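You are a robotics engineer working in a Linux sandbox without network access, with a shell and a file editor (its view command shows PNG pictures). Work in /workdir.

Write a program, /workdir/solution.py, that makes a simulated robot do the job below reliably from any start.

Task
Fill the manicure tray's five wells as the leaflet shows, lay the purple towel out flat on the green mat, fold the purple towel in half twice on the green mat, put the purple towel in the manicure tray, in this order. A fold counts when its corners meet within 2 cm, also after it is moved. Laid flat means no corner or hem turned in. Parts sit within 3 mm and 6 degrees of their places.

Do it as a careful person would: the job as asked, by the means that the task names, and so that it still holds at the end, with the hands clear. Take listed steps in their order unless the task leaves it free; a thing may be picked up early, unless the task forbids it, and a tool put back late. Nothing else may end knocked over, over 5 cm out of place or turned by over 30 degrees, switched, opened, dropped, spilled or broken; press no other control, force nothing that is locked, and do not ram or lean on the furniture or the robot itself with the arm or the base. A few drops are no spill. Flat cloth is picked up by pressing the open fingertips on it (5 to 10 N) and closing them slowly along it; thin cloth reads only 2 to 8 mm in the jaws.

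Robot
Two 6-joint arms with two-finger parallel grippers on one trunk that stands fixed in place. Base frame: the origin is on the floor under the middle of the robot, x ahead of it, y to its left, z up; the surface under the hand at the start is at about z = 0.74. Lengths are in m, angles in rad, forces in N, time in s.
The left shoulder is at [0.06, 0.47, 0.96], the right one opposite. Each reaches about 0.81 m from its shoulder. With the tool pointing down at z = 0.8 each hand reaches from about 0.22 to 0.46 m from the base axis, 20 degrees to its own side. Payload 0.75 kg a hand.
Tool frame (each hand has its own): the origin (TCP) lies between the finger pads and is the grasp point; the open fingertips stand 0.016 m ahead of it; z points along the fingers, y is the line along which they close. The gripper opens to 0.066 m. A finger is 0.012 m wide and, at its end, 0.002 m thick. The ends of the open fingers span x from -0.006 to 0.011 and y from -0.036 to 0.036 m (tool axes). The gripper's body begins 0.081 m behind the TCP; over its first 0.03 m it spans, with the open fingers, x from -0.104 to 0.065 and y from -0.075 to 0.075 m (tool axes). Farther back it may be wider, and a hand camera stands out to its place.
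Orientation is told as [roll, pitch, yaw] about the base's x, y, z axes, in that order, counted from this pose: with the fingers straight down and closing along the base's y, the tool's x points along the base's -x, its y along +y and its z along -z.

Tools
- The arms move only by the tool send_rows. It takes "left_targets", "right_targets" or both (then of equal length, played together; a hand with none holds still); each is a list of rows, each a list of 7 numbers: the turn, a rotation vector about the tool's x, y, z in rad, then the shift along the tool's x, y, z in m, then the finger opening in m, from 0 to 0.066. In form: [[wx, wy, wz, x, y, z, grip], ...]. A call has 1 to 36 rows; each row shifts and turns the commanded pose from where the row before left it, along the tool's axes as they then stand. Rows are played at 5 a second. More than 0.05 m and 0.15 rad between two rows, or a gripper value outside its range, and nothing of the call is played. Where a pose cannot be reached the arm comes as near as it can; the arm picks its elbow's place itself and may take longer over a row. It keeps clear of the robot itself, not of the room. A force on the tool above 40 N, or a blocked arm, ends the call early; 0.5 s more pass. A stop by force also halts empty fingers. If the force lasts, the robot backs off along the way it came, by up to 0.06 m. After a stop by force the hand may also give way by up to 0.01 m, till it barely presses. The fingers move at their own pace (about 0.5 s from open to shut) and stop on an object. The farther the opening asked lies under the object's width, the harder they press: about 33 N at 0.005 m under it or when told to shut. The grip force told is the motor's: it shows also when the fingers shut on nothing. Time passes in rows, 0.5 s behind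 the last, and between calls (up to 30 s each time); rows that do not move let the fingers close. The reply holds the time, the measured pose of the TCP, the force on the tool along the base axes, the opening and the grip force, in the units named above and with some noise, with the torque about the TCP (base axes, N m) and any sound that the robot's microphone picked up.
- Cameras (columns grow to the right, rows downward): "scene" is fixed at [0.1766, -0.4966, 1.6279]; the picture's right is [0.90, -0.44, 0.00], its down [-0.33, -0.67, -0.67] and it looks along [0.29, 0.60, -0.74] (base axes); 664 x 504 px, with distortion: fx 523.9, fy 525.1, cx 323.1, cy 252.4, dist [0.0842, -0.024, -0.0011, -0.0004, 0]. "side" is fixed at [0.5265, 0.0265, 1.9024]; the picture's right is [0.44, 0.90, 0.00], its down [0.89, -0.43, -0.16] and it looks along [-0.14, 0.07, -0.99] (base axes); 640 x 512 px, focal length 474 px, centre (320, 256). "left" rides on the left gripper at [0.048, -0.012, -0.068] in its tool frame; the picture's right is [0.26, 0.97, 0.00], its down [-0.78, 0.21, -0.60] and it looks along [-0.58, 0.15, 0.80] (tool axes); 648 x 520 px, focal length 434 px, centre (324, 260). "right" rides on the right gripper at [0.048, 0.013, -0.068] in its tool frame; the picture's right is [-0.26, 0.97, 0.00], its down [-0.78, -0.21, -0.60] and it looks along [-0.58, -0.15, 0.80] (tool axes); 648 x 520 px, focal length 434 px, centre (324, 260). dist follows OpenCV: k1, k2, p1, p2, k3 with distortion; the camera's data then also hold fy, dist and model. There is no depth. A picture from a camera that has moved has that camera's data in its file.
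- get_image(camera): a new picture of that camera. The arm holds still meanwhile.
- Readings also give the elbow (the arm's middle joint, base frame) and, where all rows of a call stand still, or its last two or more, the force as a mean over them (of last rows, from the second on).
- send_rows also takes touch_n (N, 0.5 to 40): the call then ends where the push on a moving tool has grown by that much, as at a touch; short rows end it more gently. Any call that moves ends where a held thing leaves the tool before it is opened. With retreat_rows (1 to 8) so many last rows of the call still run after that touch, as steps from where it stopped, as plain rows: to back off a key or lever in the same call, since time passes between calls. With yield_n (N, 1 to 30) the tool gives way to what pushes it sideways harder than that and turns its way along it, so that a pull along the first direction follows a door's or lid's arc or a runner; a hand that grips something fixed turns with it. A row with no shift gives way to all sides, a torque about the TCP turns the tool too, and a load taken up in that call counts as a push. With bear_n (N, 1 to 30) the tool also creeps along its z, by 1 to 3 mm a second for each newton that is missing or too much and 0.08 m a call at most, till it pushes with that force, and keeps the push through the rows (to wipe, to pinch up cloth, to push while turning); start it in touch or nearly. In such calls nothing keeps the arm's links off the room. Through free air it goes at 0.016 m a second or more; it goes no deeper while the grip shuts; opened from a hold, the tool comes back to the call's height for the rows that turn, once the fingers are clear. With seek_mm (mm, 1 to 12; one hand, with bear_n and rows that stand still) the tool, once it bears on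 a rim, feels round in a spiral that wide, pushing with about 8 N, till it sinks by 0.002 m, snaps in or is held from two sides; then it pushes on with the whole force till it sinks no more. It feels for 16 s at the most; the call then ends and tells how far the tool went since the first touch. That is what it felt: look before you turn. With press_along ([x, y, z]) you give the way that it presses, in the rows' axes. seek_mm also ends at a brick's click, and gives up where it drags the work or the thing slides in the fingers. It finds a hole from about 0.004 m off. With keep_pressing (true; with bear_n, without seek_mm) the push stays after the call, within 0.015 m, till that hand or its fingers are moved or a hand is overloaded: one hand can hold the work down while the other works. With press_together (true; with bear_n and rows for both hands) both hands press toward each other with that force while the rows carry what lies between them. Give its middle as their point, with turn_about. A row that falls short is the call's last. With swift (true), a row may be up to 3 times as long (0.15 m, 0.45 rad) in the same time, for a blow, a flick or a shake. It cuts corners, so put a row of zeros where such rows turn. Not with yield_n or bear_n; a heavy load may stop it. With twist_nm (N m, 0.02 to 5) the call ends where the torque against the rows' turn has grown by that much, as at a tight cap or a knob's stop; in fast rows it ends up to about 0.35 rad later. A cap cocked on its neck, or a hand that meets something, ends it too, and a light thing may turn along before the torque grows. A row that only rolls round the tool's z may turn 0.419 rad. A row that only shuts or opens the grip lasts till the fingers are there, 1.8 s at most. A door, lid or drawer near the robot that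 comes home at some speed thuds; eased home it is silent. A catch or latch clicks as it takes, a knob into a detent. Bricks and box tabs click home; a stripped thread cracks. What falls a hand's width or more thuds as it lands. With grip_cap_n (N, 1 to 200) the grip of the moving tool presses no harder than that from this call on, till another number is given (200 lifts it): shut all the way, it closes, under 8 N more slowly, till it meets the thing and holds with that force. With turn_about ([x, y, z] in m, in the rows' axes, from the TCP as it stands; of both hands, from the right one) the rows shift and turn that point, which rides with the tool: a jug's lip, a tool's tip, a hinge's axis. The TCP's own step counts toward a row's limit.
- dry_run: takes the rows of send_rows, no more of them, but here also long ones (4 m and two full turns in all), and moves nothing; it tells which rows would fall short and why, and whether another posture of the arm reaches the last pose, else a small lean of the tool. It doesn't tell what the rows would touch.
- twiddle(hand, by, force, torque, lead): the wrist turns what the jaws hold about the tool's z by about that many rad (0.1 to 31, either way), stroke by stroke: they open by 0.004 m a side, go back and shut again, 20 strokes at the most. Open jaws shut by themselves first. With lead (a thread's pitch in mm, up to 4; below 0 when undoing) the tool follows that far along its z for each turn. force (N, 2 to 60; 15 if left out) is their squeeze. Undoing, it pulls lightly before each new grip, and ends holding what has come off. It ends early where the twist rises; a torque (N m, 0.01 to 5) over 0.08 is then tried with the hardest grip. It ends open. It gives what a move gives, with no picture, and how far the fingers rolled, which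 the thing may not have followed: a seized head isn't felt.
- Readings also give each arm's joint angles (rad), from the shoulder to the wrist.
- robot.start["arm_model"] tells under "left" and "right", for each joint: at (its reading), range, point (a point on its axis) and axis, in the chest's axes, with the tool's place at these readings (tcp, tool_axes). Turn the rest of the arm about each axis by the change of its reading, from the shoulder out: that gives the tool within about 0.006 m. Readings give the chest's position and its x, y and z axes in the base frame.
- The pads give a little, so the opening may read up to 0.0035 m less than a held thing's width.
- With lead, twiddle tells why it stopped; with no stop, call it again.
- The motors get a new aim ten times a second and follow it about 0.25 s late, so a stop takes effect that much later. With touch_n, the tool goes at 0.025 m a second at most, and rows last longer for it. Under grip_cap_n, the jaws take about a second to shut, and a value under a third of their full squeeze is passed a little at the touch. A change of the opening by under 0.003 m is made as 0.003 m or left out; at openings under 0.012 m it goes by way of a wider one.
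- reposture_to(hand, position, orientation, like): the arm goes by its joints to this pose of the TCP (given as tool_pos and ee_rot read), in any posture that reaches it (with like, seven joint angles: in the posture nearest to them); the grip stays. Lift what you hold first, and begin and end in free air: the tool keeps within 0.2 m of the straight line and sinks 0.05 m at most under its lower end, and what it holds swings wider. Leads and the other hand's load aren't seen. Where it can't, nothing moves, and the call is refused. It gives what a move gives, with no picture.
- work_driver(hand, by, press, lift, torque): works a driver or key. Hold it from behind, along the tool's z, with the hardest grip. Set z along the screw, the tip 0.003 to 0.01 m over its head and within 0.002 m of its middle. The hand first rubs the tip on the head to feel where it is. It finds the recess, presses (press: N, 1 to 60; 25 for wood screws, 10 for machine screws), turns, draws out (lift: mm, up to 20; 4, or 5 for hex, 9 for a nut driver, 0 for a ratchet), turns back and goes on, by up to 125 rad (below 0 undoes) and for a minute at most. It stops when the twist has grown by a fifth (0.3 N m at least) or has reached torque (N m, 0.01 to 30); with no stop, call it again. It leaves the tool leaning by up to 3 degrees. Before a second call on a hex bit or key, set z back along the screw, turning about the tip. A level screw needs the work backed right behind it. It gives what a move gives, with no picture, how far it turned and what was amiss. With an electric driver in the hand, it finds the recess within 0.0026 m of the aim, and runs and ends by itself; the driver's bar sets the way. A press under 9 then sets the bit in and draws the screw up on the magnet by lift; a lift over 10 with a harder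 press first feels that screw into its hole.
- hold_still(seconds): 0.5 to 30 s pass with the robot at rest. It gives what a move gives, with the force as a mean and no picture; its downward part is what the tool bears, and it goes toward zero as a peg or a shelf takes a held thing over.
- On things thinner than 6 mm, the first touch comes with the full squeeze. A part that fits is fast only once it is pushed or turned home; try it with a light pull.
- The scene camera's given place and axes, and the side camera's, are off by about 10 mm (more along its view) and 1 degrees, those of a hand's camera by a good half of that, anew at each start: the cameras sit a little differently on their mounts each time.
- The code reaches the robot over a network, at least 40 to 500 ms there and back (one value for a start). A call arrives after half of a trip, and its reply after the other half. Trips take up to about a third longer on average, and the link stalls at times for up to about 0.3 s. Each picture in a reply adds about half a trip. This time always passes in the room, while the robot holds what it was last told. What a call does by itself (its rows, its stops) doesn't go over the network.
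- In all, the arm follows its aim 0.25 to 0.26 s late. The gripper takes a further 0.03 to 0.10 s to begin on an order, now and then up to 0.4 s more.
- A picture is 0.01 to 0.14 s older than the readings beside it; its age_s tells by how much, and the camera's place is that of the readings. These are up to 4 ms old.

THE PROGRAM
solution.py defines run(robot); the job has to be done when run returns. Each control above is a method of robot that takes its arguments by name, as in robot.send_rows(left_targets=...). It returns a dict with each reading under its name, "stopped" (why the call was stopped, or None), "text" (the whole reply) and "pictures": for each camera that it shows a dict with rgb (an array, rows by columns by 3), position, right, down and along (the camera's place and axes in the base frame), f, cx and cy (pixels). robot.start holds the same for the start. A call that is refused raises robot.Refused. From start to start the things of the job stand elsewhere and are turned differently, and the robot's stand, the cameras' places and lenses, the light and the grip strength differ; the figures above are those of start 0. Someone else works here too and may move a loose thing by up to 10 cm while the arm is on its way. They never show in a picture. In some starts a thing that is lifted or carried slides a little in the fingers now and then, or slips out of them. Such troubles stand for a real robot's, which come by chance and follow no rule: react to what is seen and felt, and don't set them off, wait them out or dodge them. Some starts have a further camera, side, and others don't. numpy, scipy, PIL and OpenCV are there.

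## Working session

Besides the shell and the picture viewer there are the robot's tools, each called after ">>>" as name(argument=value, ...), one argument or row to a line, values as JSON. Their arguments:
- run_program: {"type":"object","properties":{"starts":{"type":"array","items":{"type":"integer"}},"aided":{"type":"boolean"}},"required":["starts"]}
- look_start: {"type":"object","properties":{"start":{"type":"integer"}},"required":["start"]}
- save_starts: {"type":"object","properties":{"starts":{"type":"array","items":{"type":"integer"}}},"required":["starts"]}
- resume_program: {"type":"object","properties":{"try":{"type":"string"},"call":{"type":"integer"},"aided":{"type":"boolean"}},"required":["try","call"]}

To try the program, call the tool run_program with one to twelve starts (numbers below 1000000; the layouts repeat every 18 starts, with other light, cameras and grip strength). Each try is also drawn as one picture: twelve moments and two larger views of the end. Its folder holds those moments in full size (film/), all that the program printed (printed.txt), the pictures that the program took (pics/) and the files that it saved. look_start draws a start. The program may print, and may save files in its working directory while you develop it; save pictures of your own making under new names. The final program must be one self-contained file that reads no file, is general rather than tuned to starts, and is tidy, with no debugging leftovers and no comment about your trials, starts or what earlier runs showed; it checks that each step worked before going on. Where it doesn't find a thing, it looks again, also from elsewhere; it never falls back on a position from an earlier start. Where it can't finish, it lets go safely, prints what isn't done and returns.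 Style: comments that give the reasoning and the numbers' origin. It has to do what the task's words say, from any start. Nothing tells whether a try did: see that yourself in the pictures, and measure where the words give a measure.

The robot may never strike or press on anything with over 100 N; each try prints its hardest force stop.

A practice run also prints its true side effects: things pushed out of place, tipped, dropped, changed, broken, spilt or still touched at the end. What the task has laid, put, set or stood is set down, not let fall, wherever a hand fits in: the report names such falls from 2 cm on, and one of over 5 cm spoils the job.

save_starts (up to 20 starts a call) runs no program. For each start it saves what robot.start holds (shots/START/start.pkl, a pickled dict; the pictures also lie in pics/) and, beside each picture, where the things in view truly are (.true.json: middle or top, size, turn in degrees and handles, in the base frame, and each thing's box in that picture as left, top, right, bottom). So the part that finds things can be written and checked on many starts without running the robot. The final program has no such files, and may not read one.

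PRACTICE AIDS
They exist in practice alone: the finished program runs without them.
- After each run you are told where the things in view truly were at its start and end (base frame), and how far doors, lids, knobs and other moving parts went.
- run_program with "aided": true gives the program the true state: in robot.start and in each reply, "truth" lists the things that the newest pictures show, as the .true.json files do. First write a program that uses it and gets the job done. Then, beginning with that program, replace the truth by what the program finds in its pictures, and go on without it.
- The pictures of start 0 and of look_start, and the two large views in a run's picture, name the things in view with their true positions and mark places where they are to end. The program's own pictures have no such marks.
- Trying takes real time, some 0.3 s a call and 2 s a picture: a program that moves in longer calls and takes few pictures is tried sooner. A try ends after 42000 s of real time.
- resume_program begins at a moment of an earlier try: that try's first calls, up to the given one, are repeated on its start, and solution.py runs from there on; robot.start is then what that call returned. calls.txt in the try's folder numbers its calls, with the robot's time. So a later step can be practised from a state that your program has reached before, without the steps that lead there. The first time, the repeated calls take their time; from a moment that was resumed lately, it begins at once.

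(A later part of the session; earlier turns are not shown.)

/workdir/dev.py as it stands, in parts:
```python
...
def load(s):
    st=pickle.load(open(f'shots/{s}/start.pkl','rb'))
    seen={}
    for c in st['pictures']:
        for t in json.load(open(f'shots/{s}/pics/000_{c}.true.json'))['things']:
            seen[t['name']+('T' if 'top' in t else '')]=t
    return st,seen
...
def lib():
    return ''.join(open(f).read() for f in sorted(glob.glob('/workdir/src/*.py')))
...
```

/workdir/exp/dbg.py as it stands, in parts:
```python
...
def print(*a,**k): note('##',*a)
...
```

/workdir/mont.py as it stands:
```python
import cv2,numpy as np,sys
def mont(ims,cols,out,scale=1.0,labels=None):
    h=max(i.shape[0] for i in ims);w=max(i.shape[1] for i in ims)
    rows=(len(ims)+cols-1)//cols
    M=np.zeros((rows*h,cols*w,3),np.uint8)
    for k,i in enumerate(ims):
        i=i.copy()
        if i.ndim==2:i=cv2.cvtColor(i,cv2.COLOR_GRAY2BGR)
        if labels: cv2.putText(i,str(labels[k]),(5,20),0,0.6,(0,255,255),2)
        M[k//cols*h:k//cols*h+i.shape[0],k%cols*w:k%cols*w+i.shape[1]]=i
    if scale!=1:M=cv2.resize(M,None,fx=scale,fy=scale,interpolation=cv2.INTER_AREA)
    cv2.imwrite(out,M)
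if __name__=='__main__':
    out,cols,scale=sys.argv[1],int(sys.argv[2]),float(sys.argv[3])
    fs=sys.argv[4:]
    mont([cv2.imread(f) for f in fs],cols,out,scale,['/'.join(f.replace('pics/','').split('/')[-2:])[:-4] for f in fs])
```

```bash
cd /workdir && cat src/i_towel.py
```

```text
# ======================================================================================
# Steps 2 to 4: the towel
# ======================================================================================

INWARD = {side: np.array([0.0, MIRROR[side]]) for side in SHOULDER}   # from each hand towards the other
ATTEMPTS = 14    # cloth never falls the same way twice, so a poor fold is undone and made anew
MEET = 0.0185    # the 2 cm within which the corners have to meet, less the error of measuring
NEAREST = 0.23   # cloth that hangs nearer than this would touch the robot's plinth
# Round the second fold the outer layer has half a circle of one layer's thickness farther to go, so its
# corners fall short of the inner ones. Jaws that close SLANT radians askew for the first fold shift the
# layers by a third of that, which shares the shortfall out between the strip's two ends.
SHORTFALL, SLANT = 3 * LAYER, 0.2
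OFF, LAT, DIR, LEAD, REL = 0.008, 0.0, 0.0, 0.008, 0.022


def round_about(point, radius):
    return point[:2] + radius * circle(12)


def axes_of(corners):
    """The directions away from the robot and to the left, of corners that run anticlockwise from the near right."""
    along = unit(corners[2] + corners[3] - corners[0] - corners[1])
    return -left_of(along), along


def with_bottom_corner(found):
    """The stacked corners that were found (x along the packet's short side), and the hidden one under them."""
    if len(found):
        top = found[np.argmax(found @ [0.7, 0.7, 1.0]), :2]
        offsets = found[:, :2] - top
        inner = found[(norm(offsets) > 0.01) | (offsets.sum(axis=1) < -0.003), :2]   # not the top corner or its shadow
    if not len(found) or not len(inner):
        raise Setback("its corners cannot be made out")
    # An inner corner that does not show lies a layer's thickness behind the other. Top and bottom share the shortfall.
    behind = inner[:, 1].min() + inner[:, 1].max() + LAYER * (np.ptp(inner, axis=0).max() < 0.004)
    return np.vstack([inner, top, [inner[:, 0].mean() + 0.005, behind + SHORTFALL - top[1]]])


class Towel:
    """Lays the towel out, folds it twice and puts it in the tray."""

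    def __init__(self, bench):
        self.bench, self.rig, self.hands = bench, bench.rig, Hands(bench)
        self.last_seen = bench.mat.p if bench.heap is None else bench.heap.data.mean(axis=0)
        self.open_ground = np.array([max(bench.mat.p[0] - 0.085, 0.43), 0.0])   # both hands reach it, and the edge is far
        bench.heap = None

    def run(self):
        for _ in range(ATTEMPTS):
            try:
                self.put_down()
                strip = self.fold_lengthwise(self.lay_flat())
                self.stow(*self.even_out(self.draw_near(self.fold_across(strip))))
                return
            except Setback as setback:
                print(f"towel: {setback}")
        raise Failure("the towel could not be folded neatly and put in the tray")

    def put_down(self):
        """Lower whatever is held to the mat and let go of it."""
        hands = self.hands
        empty = [side for side in SHOULDER if side not in hands.holding or self.rig.width(side) < NO_CLOTH]
        if empty:
            hands.let_go({side: np.zeros(2) for side in empty})
            self.bench.travel({side: self.bench.hub(side) for side in empty})
        if hands.holding:
            nips = {side: np.maximum(hands.nip(side), [0, -1, MAT_Z + 0.36]) for side in hands.holding}
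            middle = np.mean(list(nips.values()), axis=0)
            self.last_seen = np.array([self.bench.mat.p[0] - 0.04, 0.03, middle[2]])
            spots = {side: self.last_seen + 0.9 * (nip - middle) for side, nip in nips.items()}
            hands.carry({side: [nips[side], spot, at_height(spot, MAT_Z + 0.04)] for side, spot in spots.items()})
            hands.let_go({side: np.zeros(2) for side in spots})

    def see(self, spots, distance=0.4, z=MAT_Z + LAYER / 2):
        """The towel's footprint, looked for among the spots first, with all its rim seen twice if may be."""
        views = []
        for _ in range(4):
            views += self.hands.glance(spots, views, distance)
            try:
                shape = Footprint(views, z)
            except Setback:
                views = self.bench.sweep()
                shape = Footprint(views, z)
            spots = shape.rim()
            if np.min(sum(view.shows(view.project(at_height(spots, z))) for view in views)) >= 2:
                break
        self.last_seen = shape.middle
        return shape

    def see_end(self, point, radius, z=MAT_Z + LAYER / 2):
        """The footprint round a point where the towel lies while a hand holds up the rest of it."""
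        views = []
        for _ in range(2):
            views += self.hands.glance(round_about(point, radius), views, 0.28)
        return Footprint(views, z)

    # ---- laying out ----

    def lay_flat(self):
        """Drape the towel by a long hem until it is seen to lie flat on the mat. Returns its corners."""
        shape, drapes = self.see(round_about(self.last_seen, 0.17)), 0
        for _ in range(8):
            if self.lies_flat(shape):
                return shape.quad()
            hem = self.free_hem(shape) if shape.area > 0.7 * TOWEL.prod() and drapes < 3 else None
            if hem is None:
                shape, drapes = self.open_out(shape), 0
                hem = self.free_hem(shape)
            if hem is not None:
                shape, drapes = self.spread(*hem), drapes + 1
        raise Setback("it would not lie flat")

    def lies_flat(self, shape):
        """A turned-in hem makes a side short, and a turned-in corner leaves the place bare where the hems meet."""
        corners = shape.quad()
        sides = norm(corners - np.roll(corners, -1, axis=0))
        return (shape.area > 0.96 * TOWEL.prod() and np.all(np.abs(sides - np.tile(TOWEL, 2)) < 0.012)
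                and cdist(corners, shape.outline).min(axis=1).max() < 0.012
                and np.all(np.abs(self.bench.mat.inner(at_height(corners, 0.0))[:, :2]) < LANDMARKS["mat"][:2] / 2)
                and all(plan is not NO_PINCH for plan in self.ridge_plans(corners).values()))

    def free_hem(self, shape):
        """(pinch plans, span, face) for the best long hem that lies free from corner to corner, or None."""
        best = (np.inf, None)
        for right, left in itertools.permutations([corner for corner in shape.corners() if corner[2] < 2.4], 2):
            length = norm(left[0] - right[0])
            if left[0][1] - right[0][1] < 0.12 or not TOWEL[1] - 0.07 < length < TOWEL[1] + 0.025:
                continue
            share = shape.hem_share(right[0], left[0])
            # Lifted by this hem, the side that is up now faces the way in which the cloth lies from it.
            face = 0.0 if (shape.middle - right[0]) @ left_of(left[0] - right[0]) < 0 else np.pi
            # The far edge of a towel that lies double is a fold and no hem.
            if share > 0.6 and (face == 0 or shape.area > 0.7 * TOWEL.prod()):
                plans = {side: self.hands.pinch_plan(side, *corner[:2], slack=0.7, ending=face)
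                         for side, corner in (("left", left), ("right", right))}
                cost = (0.3 * sum(plan.cost for plan in plans.values()) - 2 * share + 20 * abs(length - TOWEL[1])
                        + max(left[2], 1.9) + max(right[2], 1.9) + 0.1 * face)
                if cost < best[0]:
                    best = (cost, (plans, min(length, TOWEL[1]) - 0.024, face))
        return best[1]

    def spread(self, plans, span, face):
        """Lift the towel by the ends of a long hem and drape it over the mat."""
        mat = self.bench.mat.p
        far = min(mat[0] + TOWEL[0] / 2, 0.685)   # the right arm reaches no corner beyond that
        middle = np.array([far - TOWEL[0] / 2, mat[1] - 0.01])
        self.hands.pinch(plans)
        self.drape(span, TOWEL[0] - HELD, [far - 0.022, middle[1]], {side: face for side in SHOULDER})
        self.hands.let_go({side: unit([1.0, 0.0] - 0.5 * INWARD[side]) for side in SHOULDER})
        return self.see(middle + 0.75 * TOWEL * circle(4), 0.45)

    def drape(self, span, drop, end, faces):
        """Hang the cloth, `drop` long, between the hands and draw it over the table's front edge up to `end`.

        The edge strokes it smooth, and its free parts trail towards the robot.
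        """
        def carry(*stops, **options):
            self.hands.carry({side: [at_height([x, end[1]] - INWARD[side] * (span - slack) / 2, MAT_Z + z)
                                     for x, z, slack in stops] for side in SHOULDER},
                             faces, {side: 0.55 * INWARD[side] for side in SHOULDER}, **options)

        front = self.bench.mat.p[0] + TABLE_FRONT
        before = max(front - 0.03, NEAREST)
        slack = max(0.02, span - norm(self.hands.nip("left") - self.hands.nip("right")))
        carry((front + 0.15, 0.2, slack), (front + 0.13, drop + 0.07, 0.02))
        carry((before, drop + 0.05, 0.0), rest=2)
        self.hands.spy("stretched", SHOULDER)
        shares = np.array([0.2, 0.4, 0.6, 0.75, 0.88])
        radii = drop - 0.05 + shares * (end[0] - front - drop + 0.05)
        carry((before, drop - 0.05, 0.0), *zip(front + radii * np.sin(shares * np.pi / 2), radii * np.cos(shares * np.pi / 2),
                                               0 * shares), (end[0], 0.02, 0.0), step=0.018)
        self.hands.spy("draped", SHOULDER)

    def open_out(self, shape):
        """Turn a heap into two overlapping triangles, the upper one with a free long hem.

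        However the towel is held, its lowest point is a corner; and held by a corner, its
        lowest point is the opposite one. Draped by those two, it folds along its diagonal.
        """
        hands = self.hands
        grips = [(side, hands.pinch_plan(side, point, inward, 2, slack=1.2), angle)
                 for point, inward, angle in shape.corners() for side in SHOULDER]
        if not grips:
            raise Setback("no place to take hold of it was found")
        side, plan, _ = min(grips, key=lambda grip: grip[1].cost + abs(grip[2] - 1.6) + np.random.uniform(0, 0.3))
        hands.pinch({side: plan})
        if norm(shape.middle - self.bench.tray.p[:2]) < 0.2:   # straight up, so as not to drag it over the bottles
            hands.carry({side: [at_height(shape.middle, MAT_Z + z) for z in (0.17, 0.4)]})
        for _ in range(6):
            length = self.hang(side)
            self.take_lowest_corner(side, length)
            if length > norm(TOWEL) - 0.05:
                break
            hands.carry({side: [at_height(hands.nip(side)[:2] - 0.25 * length * INWARD[side], MAT_Z + 0.04)]},
                        leans={side: 0.5 * INWARD[side]})
            hands.let_go({side: -INWARD[side]})
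            side = OTHER[side]
        else:
            raise Setback("it would not hang by one corner")
        drop = TOWEL.prod() / norm(TOWEL)
        end = np.array([self.bench.mat.p[0] + 0.06, 0.04])
        self.drape(length - HELD - 0.025, drop, end, self.facing_each_other())
        hands.let_go({side: -INWARD[side] for side in SHOULDER})
        return self.see(end + [[0, -0.25], [0, 0.25], [-drop, -0.1], [-drop, 0.1]], 0.45)

    def facing_each_other(self):
        """Faces that put a finger of each holding hand, whichever needs less of the wrist, towards the other hand."""
        return {side: -np.copysign(np.pi / 2, offset) for side, offset in self.hands.holding.items()}

    def hang(self, side):
        """Let the towel hang free from one hand, and see with the other how far down it reaches."""
        hands, bench, other = self.hands, self.bench, OTHER[side]
        top = at_height(self.open_ground - 0.03 * INWARD[side], MAT_Z + norm(TOWEL) + 0.05)
        bench.travel({other: bench.hub(other)})
        hands.carry({side: [top + (hands.nip(side) - top) * [0.7, 0.7, 0.55], top]}, self.facing_each_other(), step=0.03)
        views = []
        for x, y in ((0.27, 0.36), (0.5, 0.3)):
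            post = np.array([x, y * MIRROR[side], TRAVEL_Z])
            bench.travel({other: hands.pose_at(other, post, heading(top - post), 0.55 * unit((top - post)[:2]))}, rest=1)
            views.append(self.rig.look(other))
        views += bench.fixed_views()
        column = Grid(top - 0.14, top + 0.14, 0.008).xy.reshape(-1, 2)
        points = np.vstack([at_height(column, z) for z in np.arange(MAT_Z + 0.01, top[2] - 0.15, 0.008)])
        points = points[painted_share(views, [view.paint("purple") for view in views], points) > 0.9]
        if not len(points):
            raise Setback("it is not seen to hang from the hand")
        # The very tip is too thin and dark to show.
        return min(self.rig.tool(side).outer(NIP)[2] - points[:, 2].min() + 0.015, norm(TOWEL) - HELD)

    def take_lowest_corner(self, side, length):
        """Trail the hanging towel so that its lowest corner comes to lie flat, and pinch that with the other hand."""
        hands, way, spot = self.hands, INWARD[side], self.open_ground
        stops = ((0.09, length), (-0.03, length - 0.05), (-0.12, length - 0.11), (-0.45 * length, 0.55 * length))
        hands.carry({side: [at_height(spot + y * way, MAT_Z + z) for y, z in stops]}, self.facing_each_other(),
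                    {side: 0.4 * way}, step=0.022)
        corners = [corner for corner in self.see_end(spot, 0.1).corners()
                   if norm(corner[0] - spot) < 0.2 and corner[0][0] > self.bench.mat.p[0] + TABLE_FRONT + 0.04]
        if not corners:
            raise Setback("its lowest corner is not to be seen")
        point, inward, _ = max(corners, key=lambda corner: norm(corner[0] - hands.nip(side)[:2]) - 0.03 * max(corner[2], 1.8))
        hands.pinch({OTHER[side]: hands.pinch_plan(OTHER[side], point, inward, slack=1.2)})

    # ---- folding ----

    def ridge_plans(self, corners):
        """Pinches just inside the middles of the short hems."""
        away, along = axes_of(corners)
        middles = {"right": corners[:2].mean(axis=0), "left": corners[2:].mean(axis=0)}
        return {side: self.hands.ridge_plan(side, middle + MIRROR[side] * 0.022 * along, towards(heading(away) - SLANT))
                for side, middle in middles.items()}

    def fold_lengthwise(self, corners):
        """Lift the towel by its middle line, so that it hangs double, and lay it down so. Returns the strip."""
        def carry(stops, lean, **options):
            hands.carry({side: [at_height([max(x, NEAREST), end[1]] - INWARD[side] * span / 2, MAT_Z + z) for x, z in stops]
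                         for side in SHOULDER}, {side: -SLANT for side in SHOULDER},
                        {side: 0.3 * INWARD[side] + [lean, 0.0] for side in SHOULDER}, **options)

        hands, mat = self.hands, self.bench.mat.p
        end = np.array([max(mat[0] - 0.025, 0.46), mat[1] + 0.015])
        hands.pinch(self.ridge_plans(corners))
        span = norm(hands.nip("left") - hands.nip("right")) - 0.003
        carry([(corners[:, 0].mean(), 0.16), (end[0] - 0.24, 0.175)], 0.0, step=0.02, rest=2)
        hands.spy("hung", SHOULDER)
        # The hems touch down on a shallow slope, so that both of them trail and neither is tucked under.
        carry([(end[0] - 0.21, 0.135), (end[0] - 0.13, 0.1), (end[0] - 0.06, 0.06), (end[0], 0.02)], -0.5, step=0.012)
        hands.let_go({side: np.array([1.0, 0.0]) for side in SHOULDER})
        strip = self.see(end + [[-0.14, -0.2], [0, -0.2], [0, 0.2], [-0.14, 0.2]], 0.36, MAT_Z + 1.5 * LAYER)
        return strip.oblong(TOWEL * [0.5, 1], 0.025)   # the pinches leave bulges in the fold

    def fold_across(self, corners):
        """Bring the strip's left end over onto its right one. Returns the packet."""
        def carry(*stops):
            for x, share, z, lean in stops:
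                hands.carry({side: [at_height(end + x * away + share * length * along, MAT_Z + z)]},
                            {side: heading(-along)}, {side: lean * along}, step=0.014)

        hands, side = self.hands, "left"
        away, along = axes_of(corners)
        hands.pinch({side: hands.pinch_plan(side, corners[3] + 0.053 * away, -along, 2, 0.1)})
        inset = 0.05 * away + 0.05 * along
        end = corners[0] + inset
        length = norm(end - hands.nip(side)[:2])
        carry((0, 0.93, 0.06, 0.3), (0.003, 0.8, 0.09, 0.6), (0.01, 0.6, 0.12, 0.6), (0.015, 0.45, 0.15, 0.5),
              (0.015, 0.33, 0.165, 0.4))
        hands.spy("high", [side])
        end = self.see_end(corners[0] + 0.03 * (away + along), 0.06, MAT_Z + 2 * LAYER).corner_near(corners[0], away, along)
        end = end + inset
        self.bench.travel({OTHER[side]: self.bench.hub(OTHER[side])})
        carry((0.012, 0.17, 0.13, 0.2), (0.006, 0.06, 0.08, 0), (0, 0.015, 0.05, 0))
        hands.settle({side: at_height(end, MAT_Z + 0.024)})
        hands.let_go({side: -along})
        return self.see_packet(end + 0.025 * away + 0.05 * along)

    def draw_near(self, corners):
        """Slide the packet along the mat to where the left arm is stiff enough to pinch all four layers."""
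        start = corners.mean(axis=0) + [0.0, 0.015]
        end = np.array([min(start[0], 0.47), self.bench.mat.p[1] + 0.14])
        self.hands.slide("left", start, end, 0.016)
        return self.see_packet(end - [0.0, 0.02])

    def see_packet(self, middle):
        """The corners of the twice folded towel's outline. A layer that has slipped away shows in it."""
        return self.see(round_about(middle, 0.12), 0.28, MAT_Z + 2 * LAYER).oblong(TOWEL / 2, 0.012)

    def loose_corners(self, side, corners):
        """Where the towel's own four corners lie, near the first corner of the packet's outline."""
        bench, views = self.bench, []
        point, inward = bench.ground(corners[0]) + UP * 3 * LAYER, unit(corners[2] - corners[0])
        for tool in self.hands.close_posts(side, point, inward):
            bench.travel({side: tool, OTHER[side]: bench.hub(OTHER[side])}, MAT_Z + 0.14, rest=1)
            views.append(self.rig.look(side))
        bench.register(views)
        frame = Pose(point, turn_z(heading(axes_of(corners)[0])))
        return frame.outer(at_height(with_bottom_corner(find_corners(views, frame)), 0.0))[:, :2]

    # ---- putting away ----

    def berth(self, size):
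        """Where in the tray the packet's loose corners are to lie, and the direction of its diagonal from there."""
        tray = self.bench.tray
        middle = tray.outer(at_height(np.mean(COMPARTMENT, axis=0), 0.0))[:2]
        diagonal = tray.R[:2, :2] @ size
        diagonal *= np.sign(diagonal @ outward("left", middle)[:2])   # so the hand ends at the nearer corner
        return middle - diagonal / 2, unit(diagonal)

    def lift_packet(self, corners, loose, height):
        """Lift the packet by its four loose corners, which keeps them together, until it hangs."""
        way, middle = unit(corners[2] - corners[0]), loose.mean(axis=0)
        corner = middle + way * ((loose - middle) @ way).min()
        plan = self.hands.pinch_plan("left", corner + OFF * way + LAT * left_of(way), towards(heading(way) + DIR), 4, 0.25)
        if plan is not NO_PINCH:
            plan = plan._replace(shut=plan.shut.shifted(at_height(LEAD * plan.across, 0.0)))
        self.hands.pinch({"left": plan})
        self.swing_packet(corner, way, [(0.105, 0.12)], step=0.018)
        # Half way up, a layer that was missed still lies where it was. One that drops out later takes 1 to 2 mm with it.
        width, bared = self.rig.width("left"), at_height(round_about(corner + 0.04 * way, 0.008), MAT_Z + LAYER)
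        for view in self.hands.glance(round_about(corner + 0.04 * way, 0.05), [], 0.28):
            if painted_share([view], [view.paint("purple")], bared, 1).mean() > 0.5:
                raise Setback("its bottom layer was left behind")
        self.bench.travel({"right": self.bench.hub("right")})
        self.swing_packet(corner, way, [(0.175, 0.2), (0.235, 0.265), (0.235, height)], step=0.018)
        if self.rig.width("left") < width - 0.001:
            raise Setback("one of its layers has slipped out of the fingers")

    def swing_packet(self, corner, way, stops, lean=0.0, **options):
        """Carry the held corners through stops that are given as distance from a place along a way, and height."""
        self.hands.carry({"left": [at_height(corner + ahead * way, MAT_Z + z) for ahead, z in stops]},
                         {"left": heading(way)}, {"left": lean * way}, **options)

    def lay_packet(self, corner, way):
        """Trail the hanging packet down so that its loose corners come to lie at a place. Returns it, those first."""
        self.swing_packet(corner, way, [(0.22, 0.22), (0.175, 0.18), (0.115, 0.125), (0.06, 0.068)], 0.5, step=0.012)
        self.hands.settle({"left": self.bench.ground(corner + 0.034 * way) + UP * REL})
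        self.hands.let_go({"left": -0.6 * way})
        corners = self.see_packet(corner + 0.125 * way)
        return np.roll(corners, -np.argmin(corners @ way), axis=0)

    def even_out(self, corners):
        """See that the corners meet. Where they nearly do, hanging the packet by them draws its layers into line."""
        for lifts_left in (2, 1, 0):
            loose = self.loose_corners("left", corners)
            if pdist(loose).max() < MEET:
                return corners, loose
            if pdist(loose).max() > MEET + 0.003 * lifts_left:
                break
            goal, way = corners[0] + 0.008, unit(corners[2] - corners[0])
            self.lift_packet(corners, loose, 0.27)
            self.swing_packet(goal, way, [(0.22, 0.27)], step=0.02, rest=3)
            corners = self.lay_packet(goal, way)
        raise Setback("its corners do not meet")

    def stow(self, corners, loose):
        bench = self.bench
        if not bench.tray_in_place(self.hands.glance(round_about(bench.tray.p, 0.16), [], 0.4)):
            bench.sweep()
            bench.places = {part: bench.tray @ part.well for part in PARTS}
        goal, way = self.berth(np.array(axes_of(corners)) @ (corners[2] - corners[0]))
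        self.lift_packet(corners, loose, 0.36)   # so it hangs clear of the bottles
        self.swing_packet(goal, way, [(0.22, 0.36)], step=0.02, rest=3)
        if not bench.tray_in_place([self.rig.look("left")] + bench.fixed_views()):
            raise Setback("the tray is no longer where it was")
        corners = self.lay_packet(goal, way)
        if box_distance(bench.tray.inner(at_height(corners, 0.0))[:, :2], *COMPARTMENT).max() > 0.015:
            raise Setback("it hangs over the tray's brim")
        if pdist(self.loose_corners("left", corners)).max() > MEET:
            raise Setback("its corners have come apart in the tray")
```

```bash
cd /workdir && cat src/a_kin.py
```

```text
import collections
import contextlib
import itertools

import cv2
import numpy as np
from scipy import ndimage
from scipy.spatial import cKDTree
from scipy.spatial.distance import cdist, pdist
from scipy.spatial.transform import Rotation

# ======================================================================================
# Geometry and kinematics
# ======================================================================================

TABLE_Z = 0.74                          # from the robot's data sheet
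MAT_Z = TABLE_Z + 0.003                 # the mat is 3 mm thick
OPEN = 0.066                            # widest opening of the jaws
TIP = 0.016                             # the fingertips stand this far ahead of the TCP
UP = np.array([0.0, 0.0, 1.0])
DOWN_POSE = np.diag([-1.0, 1.0, -1.0])  # tool axes when ee_rot reads zero

# Link lengths and joint ranges, taken from robot.start["arm_model"].
SHOULDER = {"left": np.array([0.06, 0.47, 0.96]), "right": np.array([0.06, -0.47, 0.96])}
MIRROR = {"left": -1.0, "right": 1.0}   # the left arm counts its three roll joints backwards
UPPER_ARM = np.array([0.0596, 0.0, 0.3])
FOREARM = 0.3
HAND = 0.1997
# The elbow (straight at 0.2) and the wrist (straight at 0) are kept bent, off their singularities,
# and the forearm is not rolled over.
JOINT_LOW = np.array([-3.0, -1.78, 0.30, -1.8, 0.22, -3.0])
JOINT_HIGH = np.array([3.0, 1.205, 3.05, 1.8, 2.17, 3.0])
RESERVE = np.array([0, 0, 0, 0.6, 0.06, 0.1])   # planned poses leave this much more for corrections


def unit(v):
    v = np.asarray(v, float)
    return v / np.maximum(np.linalg.norm(v, axis=-1, keepdims=True), 1e-12)


def norm(v):
    return np.linalg.norm(v, axis=-1)


def wrap(angle, period=2 * np.pi):
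    return (angle + period / 2) % period - period / 2


def heading(v):
    return np.arctan2(v[1], v[0])


def towards(angle):
    return np.array([np.cos(angle), np.sin(angle)])


def left_of(v):
    v = np.asarray(v, float)
    return np.stack([-v[..., 1], v[..., 0]], axis=-1)


def at_height(xy, z):
    xy = np.asarray(xy, float)[..., :2]
    return np.concatenate([xy, np.broadcast_to(np.asarray(z, float)[..., None], xy.shape[:-1] + (1,))], axis=-1)


def turn(rotvec):
    return cv2.Rodrigues(np.asarray(rotvec, float))[0]


def turn_of(matrix):
    return Rotation.from_matrix(matrix).as_rotvec()


def turn_z(angle):
    return turn(UP * angle)


class Pose:
    """A place and three axes (the columns of R) in some outer frame."""

    def __init__(self, p, R):
        self.p, self.R = np.array(p, float), np.array(R, float)

    def __matmul__(self, other):
        return Pose(self.p + self.R @ other.p, self.R @ other.R)

    def inv(self):
        return Pose(-self.R.T @ self.p, self.R.T)

    def outer(self, points):
        return np.asarray(points) @ self.R.T + self.p

    def inner(self, points):
        return (np.asarray(points) - self.p) @ self.R

    def shifted(self, shift):
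        return Pose(self.p + shift, self.R)

    def nudged(self, twist):
        """Turned by twist[:3] about its own origin and shifted by twist[3:], both in outer axes."""
        return Pose(self.p + twist[3:], turn(twist[:3]) @ self.R)

    def twist_to(self, other):
        return np.r_[turn_of(other.R @ self.R.T), other.p - self.p]

    def ahead(self, distance):
        return self.shifted(self.R[:, 2] * distance)

    def blend(self, other, share):
        return Pose(self.p + share * (other.p - self.p), self.R @ turn(share * turn_of(self.R.T @ other.R)))


def tool_axes(yaw, lean=0.0, lean_to=0.0):
    """Fingers down, camera facing `yaw`, then the fingertips swung by `lean` towards `lean_to`."""
    return turn(lean * np.array([np.sin(lean_to), -np.cos(lean_to), 0.0])) @ turn_z(yaw) @ DOWN_POSE


def joint_frames(side, q):
    """A point on each joint's axis, the axes, and the tool's pose, for six joint angles."""
    m = MIRROR[side]
    chain = (((0, 0, 0), (0, 0, m)), ((0, 0, 0), (0, 1, 0)), (UPPER_ARM, (0, 1, 0)),
             ((0, 0, FOREARM), (0, 0, m)), ((0, 0, 0), (0, 1, 0)), ((0, 0, 0), (0, 0, m)))
    p, R, points, axes = SHOULDER[side], np.eye(3), [], []
    for (link, axis), angle in zip(chain, q):
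        p = p + R @ link
        points.append(p)
        axes.append(R @ axis)
        R = R @ turn(np.multiply(axis, angle))
    return np.array(points), np.array(axes), Pose(p + R[:, 2] * HAND, R)


def joints_for(side, pose):
    """Elbow-up joint angles for a tool pose; beyond the arm's length, those of the straight arm."""
    w = pose.p - HAND * pose.R[:, 2] - SHOULDER[side]
    upper, crank = norm(UPPER_ARM), np.arctan2(UPPER_ARM[0], UPPER_ARM[2])
    cos_bend = np.clip((w @ w - upper ** 2 - FOREARM ** 2) / (2 * upper * FOREARM), -1, 1)
    bend, swing = np.arccos(cos_bend), heading(w)
    lift = (np.arctan2(norm(w[:2]), w[2]) - crank
            - np.arctan2(FOREARM * np.sin(bend), upper + FOREARM * cos_bend))
    R = (turn_z(swing) @ turn([0, lift + bend + crank, 0])).T @ pose.R
    m = MIRROR[side]
    return np.array([m * swing, lift, bend + crank, m * np.arctan2(R[1, 2], R[0, 2]),
                     np.arccos(np.clip(R[2, 2], -1, 1)), m * np.arctan2(R[2, 1], -R[2, 0])])


def outward(side, point):
    """The level direction in which the arm stretches to get to a point."""
    return at_height(unit(np.asarray(point)[:2] - SHOULDER[side][:2]), 0.0)


def reachable(side, pose, spare=0.012, reserve=0.0):
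    """Whether the arm gets there with `spare` metres of stretch left for corrections."""
    q = joints_for(side, pose.shifted(outward(side, pose.p) * spare))
    return bool(np.all(q > JOINT_LOW - reserve) and np.all(q < JOINT_HIGH + reserve))


def attainable(side, pose):
    """Whether a pose may be commanded. A straighter arm than this reads false forces, and its elbow may snap through."""
    return reachable(side, pose, 0.004, RESERVE)


def drawn_in(side, pose):
    """The pose, shifted towards the shoulder if the wrist would else come within 4 mm of full stretch."""
    wrist = pose.p - HAND * pose.R[:, 2] - SHOULDER[side]
    return pose.shifted(unit(wrist) * min(0.0, norm(UPPER_ARM) + FOREARM - 0.004 - norm(wrist)))


def within_reach(side, pose):
    """The pose itself, or else one that is drawn in and turned towards an easy lean as little as need be."""
    if attainable(side, pose):
        return pose
    way = outward(side, pose.p)
    swing = np.cross(pose.R[:, 2], unit(0.7 * way - UP))
    for amount in np.linspace(0.1, 3.0, 60) ** 2:
        for back, share in ((0.05, 0.0), (0.0, 1.0), (0.035, 0.7)):
            nearer = pose.nudged(np.r_[swing * min(share * amount, 1.2), -way * back * amount])
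            if attainable(side, nearer):
                return nearer
    return joint_frames(side, np.clip(joints_for(side, pose), JOINT_LOW, JOINT_HIGH))[2]
```

```bash
cd /workdir && ls runs/091_start50 && sed -n 578,590p runs/091_start50/calls.txt | cut -c1-400 && echo ---- && sed -n 922,932p runs/091_start56/calls.txt | cut -c1-400 && echo ---- && sed -n 531,542p runs/091_start58/calls.txt | cut -c1-400; cat exp/dbg.py
```

```text
calls.txt
ckpt_1032.pkl
ckpt_1076.pkl
ckpt_1100.pkl
ckpt_1122.pkl
ckpt_293.pkl
ckpt_337.pkl
ckpt_360.pkl
ckpt_382.pkl
ckpt_424.pkl
ckpt_520.pkl
ckpt_542.pkl
ckpt_566.pkl
ckpt_833.pkl
ckpt_905.pkl
ckpt_930.pkl
ckpt_952.pkl
film
film.png
lifts.pkl
log.pkl
notes.txt
pics
printed.txt
solution.py
578 1120.1 s send_rows
579 1126.0 s send_rows
580 1127.3 s send_rows
581 1129.7 s send_rows
582 1132.1 s send_rows
583 1136.9 s send_rows
584 1138.0 s send_rows
585 1139.5 s reposture_to
586 1141.7 s send_rows
587 1142.8 s send_rows
588 1144.2 s reposture_to
589 1145.3 s send_rows
590 1146.3 s send_rows
----
922 1669.4 s send_rows
923 1669.6 s get_image
924 1669.9 s get_image
925 1671.3 s reposture_to
926 1674.0 s send_rows
927 1675.2 s send_rows
928 1676.6 s reposture_to
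929 1677.7 s send_rows
930 1678.7 s send_rows
931 1680.1 s reposture_to
932 1681.3 s send_rows
----
531 908.9 s send_rows
532 909.1 s get_image
533 909.4 s get_image
534 911.0 s reposture_to
535 915.6 s send_rows
536 916.5 s send_rows
537 917.8 s reposture_to
538 920.1 s send_rows
539 921.0 s send_rows
540 921.9 s send_rows
541 922.9 s reposture_to
542 923.8 s reposture_to

# ---- development only ----
import pickle, time, traceback
np.set_printoptions(precision=1, suppress=True, linewidth=200)
LOG=[]; TRUTH={}; T0=time.time()
def T_up(r):
    for t in r.get('truth') or []: TRUTH[t['name']+('T' if 'top' in t else '')]=t
class Spy:
    def __init__(s,robot): s._r=robot; s.start=robot.start; s.Refused=robot.Refused; s.n=0; s.t=0; T_up(robot.start)
    def __getattr__(s,name):
        def f(**kw):
            s.n+=1; r=getattr(s._r,name)(**kw); T_up(r); s.t=r.get('t',s.t)
            if name=='get_image': s.pic=r['pictures'][kw['camera']]
            ex={k:r[k] for k in r if k not in s.start and 'allow' not in k and 'mean' not in k and k not in('taken','truth','stops so far')}
            if ex or r['stopped']: note('!!',name,r['stopped'],ex)
            return r
        return f
SPY=None
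import builtins
NOTES=[]
def note(*a): NOTES.append(' '.join(map(str,(f'[{SPY.n} {SPY.t:.0f}s v{len(LOG)}]',)+a)))
def print(*a,**k): note('##',*a)
_look=Rig.look
def look(self,camera,picture=None):
    v=_look(self,camera,picture); p=dict(picture or SPY.pic)
    p['rgb']=cv2.imencode('.jpg',p['rgb'],[cv2.IMWRITE_JPEG_QUALITY,93,cv2.IMWRITE_JPEG_SAMPLING_FACTOR,cv2.IMWRITE_JPEG_SAMPLING_FACTOR_444])[1]
    v.idx=len(LOG); e=dict(n=SPY.n,cam=camera,pic=p,truth=dict(TRUTH),x=self.cal.x.copy(),slot=self.cal.slot,tools={k:(self.tool(k).p,self.tool(k).R,self.width(k)) for k in SHOULDER})
    LOG.append(e); v.entry=e; LIVE.add(v)
    return v
import weakref
LIVE=weakref.WeakSet()
cv2.setNumThreads(1)
View.__del__=lambda v:hasattr(v,"entry") and freeze(v)
def freeze(v): v.entry.update(pose=(v.pose.p,v.pose.R),gains=v.gains,hidden=np.packbits(v.hidden),joints=v.joints)
Rig.look=look
def dump():
    for v in LIVE: freeze(v)
    pickle.dump(LOG,open('log.pkl','wb'))
def spied(f):
    def run(robot):
        global SPY
        SPY=Spy(robot)
        try: f(SPY)
        except Exception: note(traceback.format_exc()[-900:]);builtins.print(traceback.format_exc()[-200:])
        dump(); note('end real',round(time.time()-T0),'cpu',round(time.process_time()),'MB',__import__('resource').getrusage(0).ru_maxrss//1000);open('notes.txt','w').write('\n'.join(NOTES)+'\n');builtins.print(NOTES[-1])
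    return run
NM=dict(zip(PARTS,['remover bottle','nail buffer block','cuticle cream jar','red polish bottle','pink polish bottle']))
def true_pose(b,part):
    if NM[part] not in TRUTH: return None
    W=b.mat@Pose(at_height(TRUTH['green matT']['top'],.74),np.eye(3)).inv();t=TRUTH[NM[part]]
    return W@Pose(t['centre'],turn_z(np.radians(t['yaw']-90))),t['tilt']
def vs_truth(b,part,pose):
    t=true_pose(b,part)
    if t is None: return ''
    return 'err',(pose.outer(UP*part.height/2)-t[0].p)*1000,'yaw %.0f'%np.degrees(wrap(heading(pose.R[:,0])-heading(t[0].R[:,0]),np.pi/2 if part.square else 2*np.pi)),'tilt %.0f/%s'%(np.degrees(np.arccos(min(1,pose.R[2,2]))),t[1])
def hook(cls,name,after=None,before=None):
    f=getattr(cls,name)
    def g(self,*a,**k):
        if before: before(self,*a)
        r=f(self,*a,**k)
        if after: after(self,r,*a)
        return r
    setattr(cls,name,g)
_fp=fit_part;LAST=[0]
def fit_part(views,part,guesses,modes):
    pose,c=_fp(views,part,guesses,modes);LAST[0]=round(float(c),2)
    for v in views: v.entry['fit']=(PARTS.index(part),pose.p,pose.R,c,guesses[0].p,guesses[0].R,np.array(modes))
    return pose,c
hook(Filling,'locate',lambda s,r,p:note('locate',p.name,r.p*1000,LAST,*vs_truth(s.bench,p,r)))
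hook(Filling,'plan',lambda s,r,*a:note('plan',r[0],'lean',LEANS[r[1][1]],r[2].p*1000))
hook(Filling,'expect',lambda s,r,k,*a:note('expect',LAST,'miss',s.rig.miss(k)*1000))
hook(Filling,'measure_hold',lambda s,r,k,*a:note('hold',LAST,'w %.1f'%(s.rig.width(k)*1000),s.bench.loads[k][1].p*1000,'miss',s.rig.miss(k)*1000,*vs_truth(s.bench,s.bench.loads[k][0],r)))
hook(Filling,'release',before=lambda s,k,p:note('release miss',s.rig.miss(k)*1000,'tray',s.rig.cal.x[s.rig.cal.slot['tray']]*1000))
hook(Bench,'sweep',before=lambda s:note('sweep'))
def _mv(s,r,paths,step=0.03,*a):
    if step<=0.01 and VERB: note('   miss',*[s.miss(k)*1000 for k in paths])
VERB=[1]
hook(Rig,'follow',_mv)
def _tr(s,r,views):
    W=s.mat@Pose(at_height(TRUTH['green matT']['top'],.74),np.eye(3)).inv() if TRUTH else None
    for v in views: v.entry['x']=s.cal.x.copy()
    if W and VERB:
        t=W.inv()@s.tray;tt=TRUTH['manicure tray'];note('   reg',r,'tray err',(t.p-tt['centre'])[:2]*1000,'%.1f'%(np.degrees(heading(t.R[:,0]))-tt['yaw']),tt['centre'])
hook(Bench,'register',_tr)
import os,glob
def _enc(o):
    if isinstance(o,Pose): return ('P',o.p,o.R)
    if isinstance(o,Part): return ('Q',PARTS.index(o))
    if isinstance(o,dict): return ('D',[(_enc(k),_enc(v)) for k,v in o.items()])
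    return ('V',o)
def _dec(o):
    return Pose(o[1],o[2]) if o[0]=='P' else PARTS[o[1]] if o[0]=='Q' else {_dec(k):_dec(v) for k,v in o[1]} if o[0]=='D' else o[1]
def ckpt(b,tag,**extra):
    g=b.rig
    d=dict(tag=tag,t=SPY.t,q=np.r_[g.reply['left_joint angles'],g.reply['right_joint angles']],cal=_enc(vars(g.cal)),places=_enc(b.places),extra=_enc(extra),truth=dict(TRUTH),reply={k:v for k,v in g.reply.items() if k!='pictures'},
           rig=_enc({k:v for k,v in vars(g).items() if k not in('robot','reply','cal')}))
    pickle.dump(d,open(f'ckpt_{SPY.n}.pkl','wb'));note('CKPT',tag)
def restore(robot):
    s=robot.start;best=None
    C=[pickle.load(open(f,'rb')) for f in glob.glob('/workdir/runs/*/ckpt_*.pkl')] if not EMB else pickle.loads(__import__('base64').b64decode(EMB))
    q=np.r_[s['left_joint angles'],s['right_joint angles']] if 'left_joint angles' in s else None
    d=min(C,key=lambda d:abs(d['t']-s['t'])*.01+(0 if q is None else norm(d['q']-q)))
    note('restored',d['tag'],d['t'],s['t'],None if q is None else norm(d['q']-q))
    g=Rig.__new__(Rig);vars(g).update(_dec(d['rig']));g.robot=robot;g.reply=d['reply'];g.cal=Calibration.__new__(Calibration);vars(g.cal).update(_dec(d['cal']))
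    b=Bench(g);b.places=_dec(d['places']);TRUTH.update({**d['truth'],**TRUTH})
    return b,d['tag'],_dec(d['extra'])
EMB=None
def tw():
    t=TRUTH.get('purple towel')
    return '' if not t else ' '.join(','.join('%d'%round(x*1000-(740 if i==2 else 0)) for i,x in enumerate(c)) for c in t['own_corners'])+' open %s top %d'%(t['lies_open'],t['top_z']*1000-740)
SPYPICS=[1]
def _spy(s,tag,sides):
    if SPYPICS:
        for k in sides: s.rig.look(k)
    note('  ',tag,*['%s w%.1f f%.0f miss%s F%s'%(k[0],s.rig.width(k)*1000,s.rig.reply[k+'_finger_force'],s.rig.miss(k)[3:]*1000,s.rig.reply[k+'_contact_force']) for k in sides],tw())
Hands.spy=_spy
def _fpr(s,r,views,*a):
    for v in views: v.entry['pts']=[(at_height(s.outline[::2],MAT_Z+.002),(0,255,255))]
    note('footprint %.4f'%s.area,*['%d,%d:%d'%(*(c[0]*1000),np.degrees(c[2])) for c in s.corners()[:7]],'|',tw())
hook(Footprint,'__init__',_fpr)
hook(Towel,'hang',lambda s,r,k:note('hang',k,'L %.3f'%r,'nip',s.rig.tool(k).outer(NIP)*1000-[0,0,740],tw()))
hook(Towel,'free_hem',lambda s,r,f:note('free_hem',r and ({k:p.wide.p*1000 for k,p in r[0].items()},r[1:])))
hook(Towel,'lies_flat',lambda s,r,f:note('flat?',r,*(f.quad()*1000),cdist(f.quad(),f.outline).min(1)*1000))
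_fc=find_corners
def find_corners(views,frame):
    r=_fc(views,frame);note('corners',*[','.join('%d'%round(x) for x in (p+[0,0,frame.p[2]-.74])*1000) for p in r])
    for v in views: v.entry.update(insp=((frame.p[:2],towards(heading(frame.R[:,0])+.85)),frame.p[2]))
    return r
hook(Towel,'loose_corners',lambda s,r,k,c:note('RESULT      measured %.1f'%(pdist(r).max()*1000)))
hook(Footprint,'oblong',before=lambda s,z,p:note('oblong',norm(s.quad()-np.roll(s.quad(),-1,0))*1000,'gap',np.percentile(hull_gap(s.outline,s.quad()),[0,100])*1000))
hook(Bench,'tray_in_place',lambda s,r,v:r or note('tray NOT in place'))
for _n in ('fold_lengthwise','fold_across','even_out','stow'):
    hook(Towel,_n,before=lambda s,q,*a,_n=_n:(note('quad',*(q*1000)),ckpt(s.bench,_n,q=(q,*a) if a else q)))
hook(Towel,'open_out',before=lambda s,f:ckpt(s.bench,'open_out',at=f.middle))
hook(Towel,'spread',before=lambda s,*a:ckpt(s.bench,'spread',at=s.last_seen))
def _spy(s,tag,sides):
    if tag in SPYPICS:
        for k in sides: s.rig.look(k)
    note('  ',tag,*['%s w%.1f nip%s miss%s'%(k[0],s.rig.width(k)*1000,(s.rig.tool(k).outer(NIP)*1000-[0,0,740]).round().astype(int),(s.rig.miss(k)[3:]*1000).round().astype(int)) for k in sides],tw() if tag in SPYPICS else '')
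Hands.spy=_spy
SPYPICS=['up','laid','high','draped']

def truthc(b):
    W=b.mat@Pose(at_height(TRUTH['green matT']['top'],.74),np.eye(3)).inv()
    return W.outer(np.array(TRUTH['purple towel']['own_corners']))
ORDER=[None]
def result(t,tag,q=None):
    if 'purple towel' not in TRUTH: return
    C=truthc(t.bench)*1000
    if tag=='fold1':
        F=ORDER[0]; o=np.argsort(F[:,1]); r,l=o[:2],o[2:]
        r=r[np.argsort(-F[r,0])]; l=l[np.argsort(F[l,0])]; ORDER.append(np.r_[r,l]); TRUTH['order']=ORDER[-1]
    C=C[TRUTH['order']]
    ax=np.array(axes_of(q))
    if norm(q[1]-q[0])>norm(q[3]-q[0]): ax=ax[::-1]
    D=(C[:,:2]-np.array(q[0])*1000)@ax.T
    f=lambda v:','.join('%d'%round(x) for x in v)
    note('RESULT',tag,'A',f(D[0]-D[1]),'B',f(D[3]-D[2]),*(['B-A',f((D[2]+D[3]-D[0]-D[1])/2),'SPREAD %.0f'%cdist(D,D).max()] if tag!='fold1' else []),'|',*[f(np.r_[d,c[2]-740]) for d,c in zip(D,C)],'|',*[f((p-q[0])@ax.T*1000) for p in q[1:]],'turn %.0f'%np.degrees(heading(ax[0])))
hook(Towel,'fold_lengthwise',lambda s,r,q:result(s,'fold1',r),lambda s,q:TRUTH and ORDER.__setitem__(0,truthc(s.bench)))
hook(Towel,'fold_across',lambda s,r,q:result(s,'fold2',r))
hook(Towel,'lay_packet',lambda s,r,c,w:result(s,'stow' if c[1]>.3 else 'even',r))
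def _hand(s,q):
    if 'purple towel' in TRUTH:
        C=truthc(s.bench);note('RESULT hand %+d'%np.sign(np.cross(C[1]-C[0],C[2]-C[1])[2]))
hook(Towel,'fold_lengthwise',before=_hand)
hook(Towel,'swing_packet',lambda s,r,*a:note('   w %.1f'%(s.rig.width('left')*1000)))
ATTEMPTS=4
```

```bash
cd /workdir && for a in "50 583" "56 926" "58 535"; do set -- $a; grep -n "" runs/091_start$1/notes.txt | awk -v n=$2 -F'[[ ]' '{ if ($2+0>=n-10 && $2+0<=n+9) print }' | cut -c1-260; echo ======; done; cat > exp/j1.py <<'E'
from dev import *
exec(lib())
import pickle
np.set_printoptions(precision=2,suppress=True,linewidth=200)
for s,n in (('50',583),('56',926),('58',535)):
    L=pickle.load(open(f'runs/091_start{s}/log.pkl','rb'))
    print(s)
    for e in L:
        if n-22<e['n']<n+6 and e.get('joints') is not None: print(e['n'],e['cam'],e['joints'],e['tools'][e['cam']][0])
E
python3 - < exp/j1.py
```

```text
178:[573 1106s v183]    down r w34.2 nip[ 553 -114    6] miss[ -4  -5 -14] l w36.0 nip[549 228   7] miss[ -3   1 -13] 
179:[574 1112s v183]    shut r w6.2 nip[ 554 -113    6] miss[ -5  -6 -14] l w6.0 nip[551 226   7] miss[ -5   3 -13] 
180:[577 1114s v185]    up r w5.5 nip[ 543 -119   29] miss[ 5  0 18] l w5.5 nip[543 229  32] miss[ 3  1 15] 414,251,6 421,-143,6 673,-138,6 665,257,13 open 0.9 top 43
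181:[578 1120s v185]    hung l w5.5 nip[301 254 177] miss[-4  1  1] r w5.5 nip[300 -89 175] miss[-3 -1  3] 
182:[580 1127s v185]    open l w23.3 nip[537 254  25] miss[ 0  2 -2] r w23.4 nip[537 -87  22] miss[ 0 -3  1] 
183:[583 1137s v185] !! send_rows stopped in row 18 (left hand): the force on the tool passed its limit at 40 N (the readings are from after the stop); the commanded pose is now the measured one {'stopped in row 18 (left hand)': 'the force on the tool passed i
184:[583 1137s v185] ## the move was stopped: stopped in row 18 (left hand): the force on the tool passed its limit at 40 N (the readings are from after the stop); the commanded pose is now the measured one
185:[584 1138s v185]    open l w66.0 nip[516 226 361] miss[0 0 1] r w65.7 nip[ 520 -109  359] miss[0 0 0] 
186:[585 1140s v185] !! reposture_to stopped (left hand): the force on the tool passed its limit at 40 N (the readings are from after the stop); the commanded pose is now the measured one {'stopped (left hand)': 'the force on the tool passed its limit at 40 N 
187:[586 1142s v185] !! send_rows None {'left hand out of reach, approached as far as the arm can': 'row 7 (row 7: the arm is stretched; short by 0.014 m and 0.052 rad)'}
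188:[588 1144s v185] !! reposture_to stopped (left hand): the force on the tool passed its limit at 40 N (the readings are from after the stop); the commanded pose is now the measured one {'stopped (left hand)': 'the force on the tool passed its limit at 40 N 
189:[592 1149s v185] !! reposture_to stopped (left hand): the force on the tool passed its limit at 40 N (the readings are from after the stop); the commanded pose is now the measured one {'stopped (left hand)': 'the force on the tool passed its limit at 40 N 
======
275:[920 1662s v281] footprint 0.1159 683,-121:95 398,-123:101 396,271:101 685,259:106 | 393,269,6 394,-129,11 685,-128,6 687,259,7 open 0.99 top 11
276:[924 1669s v283] footprint 0.1157 683,-119:98 396,-121:100 396,271:100 685,259:106 | 393,269,6 394,-129,11 685,-128,6 687,259,7 open 0.99 top 11
277:[924 1669s v283] flat? True [ 395.5 -125.6] [ 687.2 -124. ] [689.5 266.3] [392.4 272.1] [3.5 5.2 7.4 3.3]
278:[924 1669s v283] RESULT slant 0.22
279:[924 1669s v283] RESULT hand +1
280:[924 1669s v283] quad [ 395.5 -125.6] [ 687.2 -124. ] [689.5 266.3] [392.4 272.1]
281:[924 1669s v283] CKPT fold_lengthwise
282:[926 1674s v283] !! send_rows stopped in row 11 (right hand): the force on the tool passed its limit at 40 N (the readings are from after the stop); the commanded pose is now the measured one {'stopped in row 11 (right hand)': 'the force on the tool passed
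283:[926 1674s v283] ## the move was stopped: stopped in row 11 (right hand): the force on the tool passed its limit at 40 N (the readings are from after the stop); the commanded pose is now the measured one
284:[927 1675s v283]    open l w66.0 nip[437  48 339] miss[-1  1 -1] r w66.0 nip[ 543 -104  133] miss[0 0 3] 
285:[929 1678s v283] !! send_rows stopped in row 3 (right hand): the force on the tool passed its limit at 40 N (the readings are from after the stop); the commanded pose is now the measured one {'stopped in row 3 (right hand)': 'the force on the tool passed i
286:[929 1678s v283] ## the move was stopped: stopped in row 3 (right hand): the force on the tool passed its limit at 40 N (the readings are from after the stop); the commanded pose is now the measured one
287:[930 1679s v283]    open l w66.0 nip[437  48 347] miss[0 0 1] r w66.0 nip[ 542 -105  135] miss[0 0 0] 
288:[932 1681s v283] !! send_rows stopped in row 3 (right hand): the force on the tool passed its limit at 40 N (the readings are from after the stop); the commanded pose is now the measured one {'stopped in row 3 (right hand)': 'the force on the tool passed i
289:[932 1681s v283] ## the move was stopped: stopped in row 3 (right hand): the force on the tool passed its limit at 40 N (the readings are from after the stop); the commanded pose is now the measured one
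290:[933 1682s v283]    open l w66.0 nip[437  48 356] miss[0 0 0] r w66.0 nip[ 542 -106  134] miss[0 0 0] 
291:[935 1685s v283] !! send_rows stopped in row 3 (right hand): the force on the tool passed its limit at 40 N (the readings are from after the stop); the commanded pose is now the measured one {'stopped in row 3 (right hand)': 'the force on the tool passed i
292:[935 1685s v283] ## the move was stopped: stopped in row 3 (right hand): the force on the tool passed its limit at 40 N (the readings are from after the stop); the commanded pose is now the measured one
======
124:[525 887s v189]    stretched l w2.3 nip[253 293 332] miss[-1  0  2] r w3.6 nip[258 -68 329] miss[-6 -3  5] 
125:[526 894s v189]    draped l w2.3 nip[624 290  15] miss[7 4 8] r w3.6 nip[631 -62  21] miss[ 1 -8  1] 
126:[527 895s v189]    open l w20.3 nip[626 291  14] miss[6 3 9] r w21.6 nip[632 -66  19] miss[ 0 -5  4] 
127:[533 909s v191] footprint 0.1179 663,-77:94 368,-89:94 360,305:104 647,307:106 | 368,-92,6 360,306,6 655,308,6 659,-76,19 open 1.0 top 19
128:[535 916s v191] !! send_rows stopped in row 17 (right hand): the arm was blocked; the commanded pose is now the measured one {'stopped in row 17 (right hand)': 'the arm was blocked; the commanded pose is now the measured one'}
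129:[535 916s v191] ## the move was stopped: stopped in row 17 (right hand): the arm was blocked; the commanded pose is now the measured one
130:[536 916s v191]    open l w66.0 nip[307  35 451] miss[0 0 0] r w66.0 nip[ 485 -222  388] miss[0 0 0] 
131:[543 929s v191] !! send_rows stopped in row 18 (right hand): the arm was blocked; the commanded pose is now the measured one {'stopped in row 18 (right hand)': 'the arm was blocked; the commanded pose is now the measured one'}
132:[543 929s v191] ## the move was stopped: stopped in row 18 (right hand): the arm was blocked; the commanded pose is now the measured one
133:[544 930s v191]    open l w66.0 nip[325 371 251] miss[0 0 0] r w66.0 nip[ 535 -283  297] miss[0 0 0] 
======
50
562 left [ 0.03 -0.4   1.95  0.35  1.25 -1.72] [0.36 0.4  1.09]
563 right [ 0.48  0.47  0.55  0.2   1.49 -2.82] [ 0.54 -0.18  1.19]
565 left [ 1.05  0.28  0.77 -0.19  1.52  2.48] [0.34 0.04 1.22]
566 right [ 0.43  0.38  0.95  0.15  1.39 -2.1 ] [ 0.54 -0.22  1.1 ]
576 right [ 0.57  0.94  1.01  0.24  0.99 -0.94] [ 0.54 -0.12  0.79]
577 left [ 0.34  0.87  1.15  0.35  1.17 -1.58] [0.54 0.23 0.79]
56
910 left [ 0.79  0.75  1.37  0.01  1.06 -1.16] [0.41 0.12 0.78]
911 right [ 0.53  0.97  0.96 -0.08  1.26  0.87] [ 0.55 -0.2   0.78]
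919 left [ 0.05 -0.42  1.97  0.33  1.22 -1.67] [0.36 0.4  1.09]
920 right [ 0.56  0.89  0.04  0.01  2.06 -1.45] [ 0.52 -0.18  1.09]
923 left [ 0.99  0.38  0.84 -0.12  1.38  2.47] [0.38 0.03 1.15]
924 right [ 0.73  0.83  0.05 -0.07  2.21 -0.61] [ 0.44 -0.14  1.11]
58
522 left [ 0.89  0.64  1.57  0.03  0.96 -0.87] [0.35 0.11 0.79]
523 right [0.54 1.12 0.58 0.03 1.42 0.35] [ 0.57 -0.16  0.8 ]
532 left [ 0.74  0.5   0.8   0.05  1.92 -0.01] [0.4  0.15 1.08]
533 right [ 0.45  0.79  0.03  0.31  1.83 -2.42] [ 0.54 -0.17  1.16]
```

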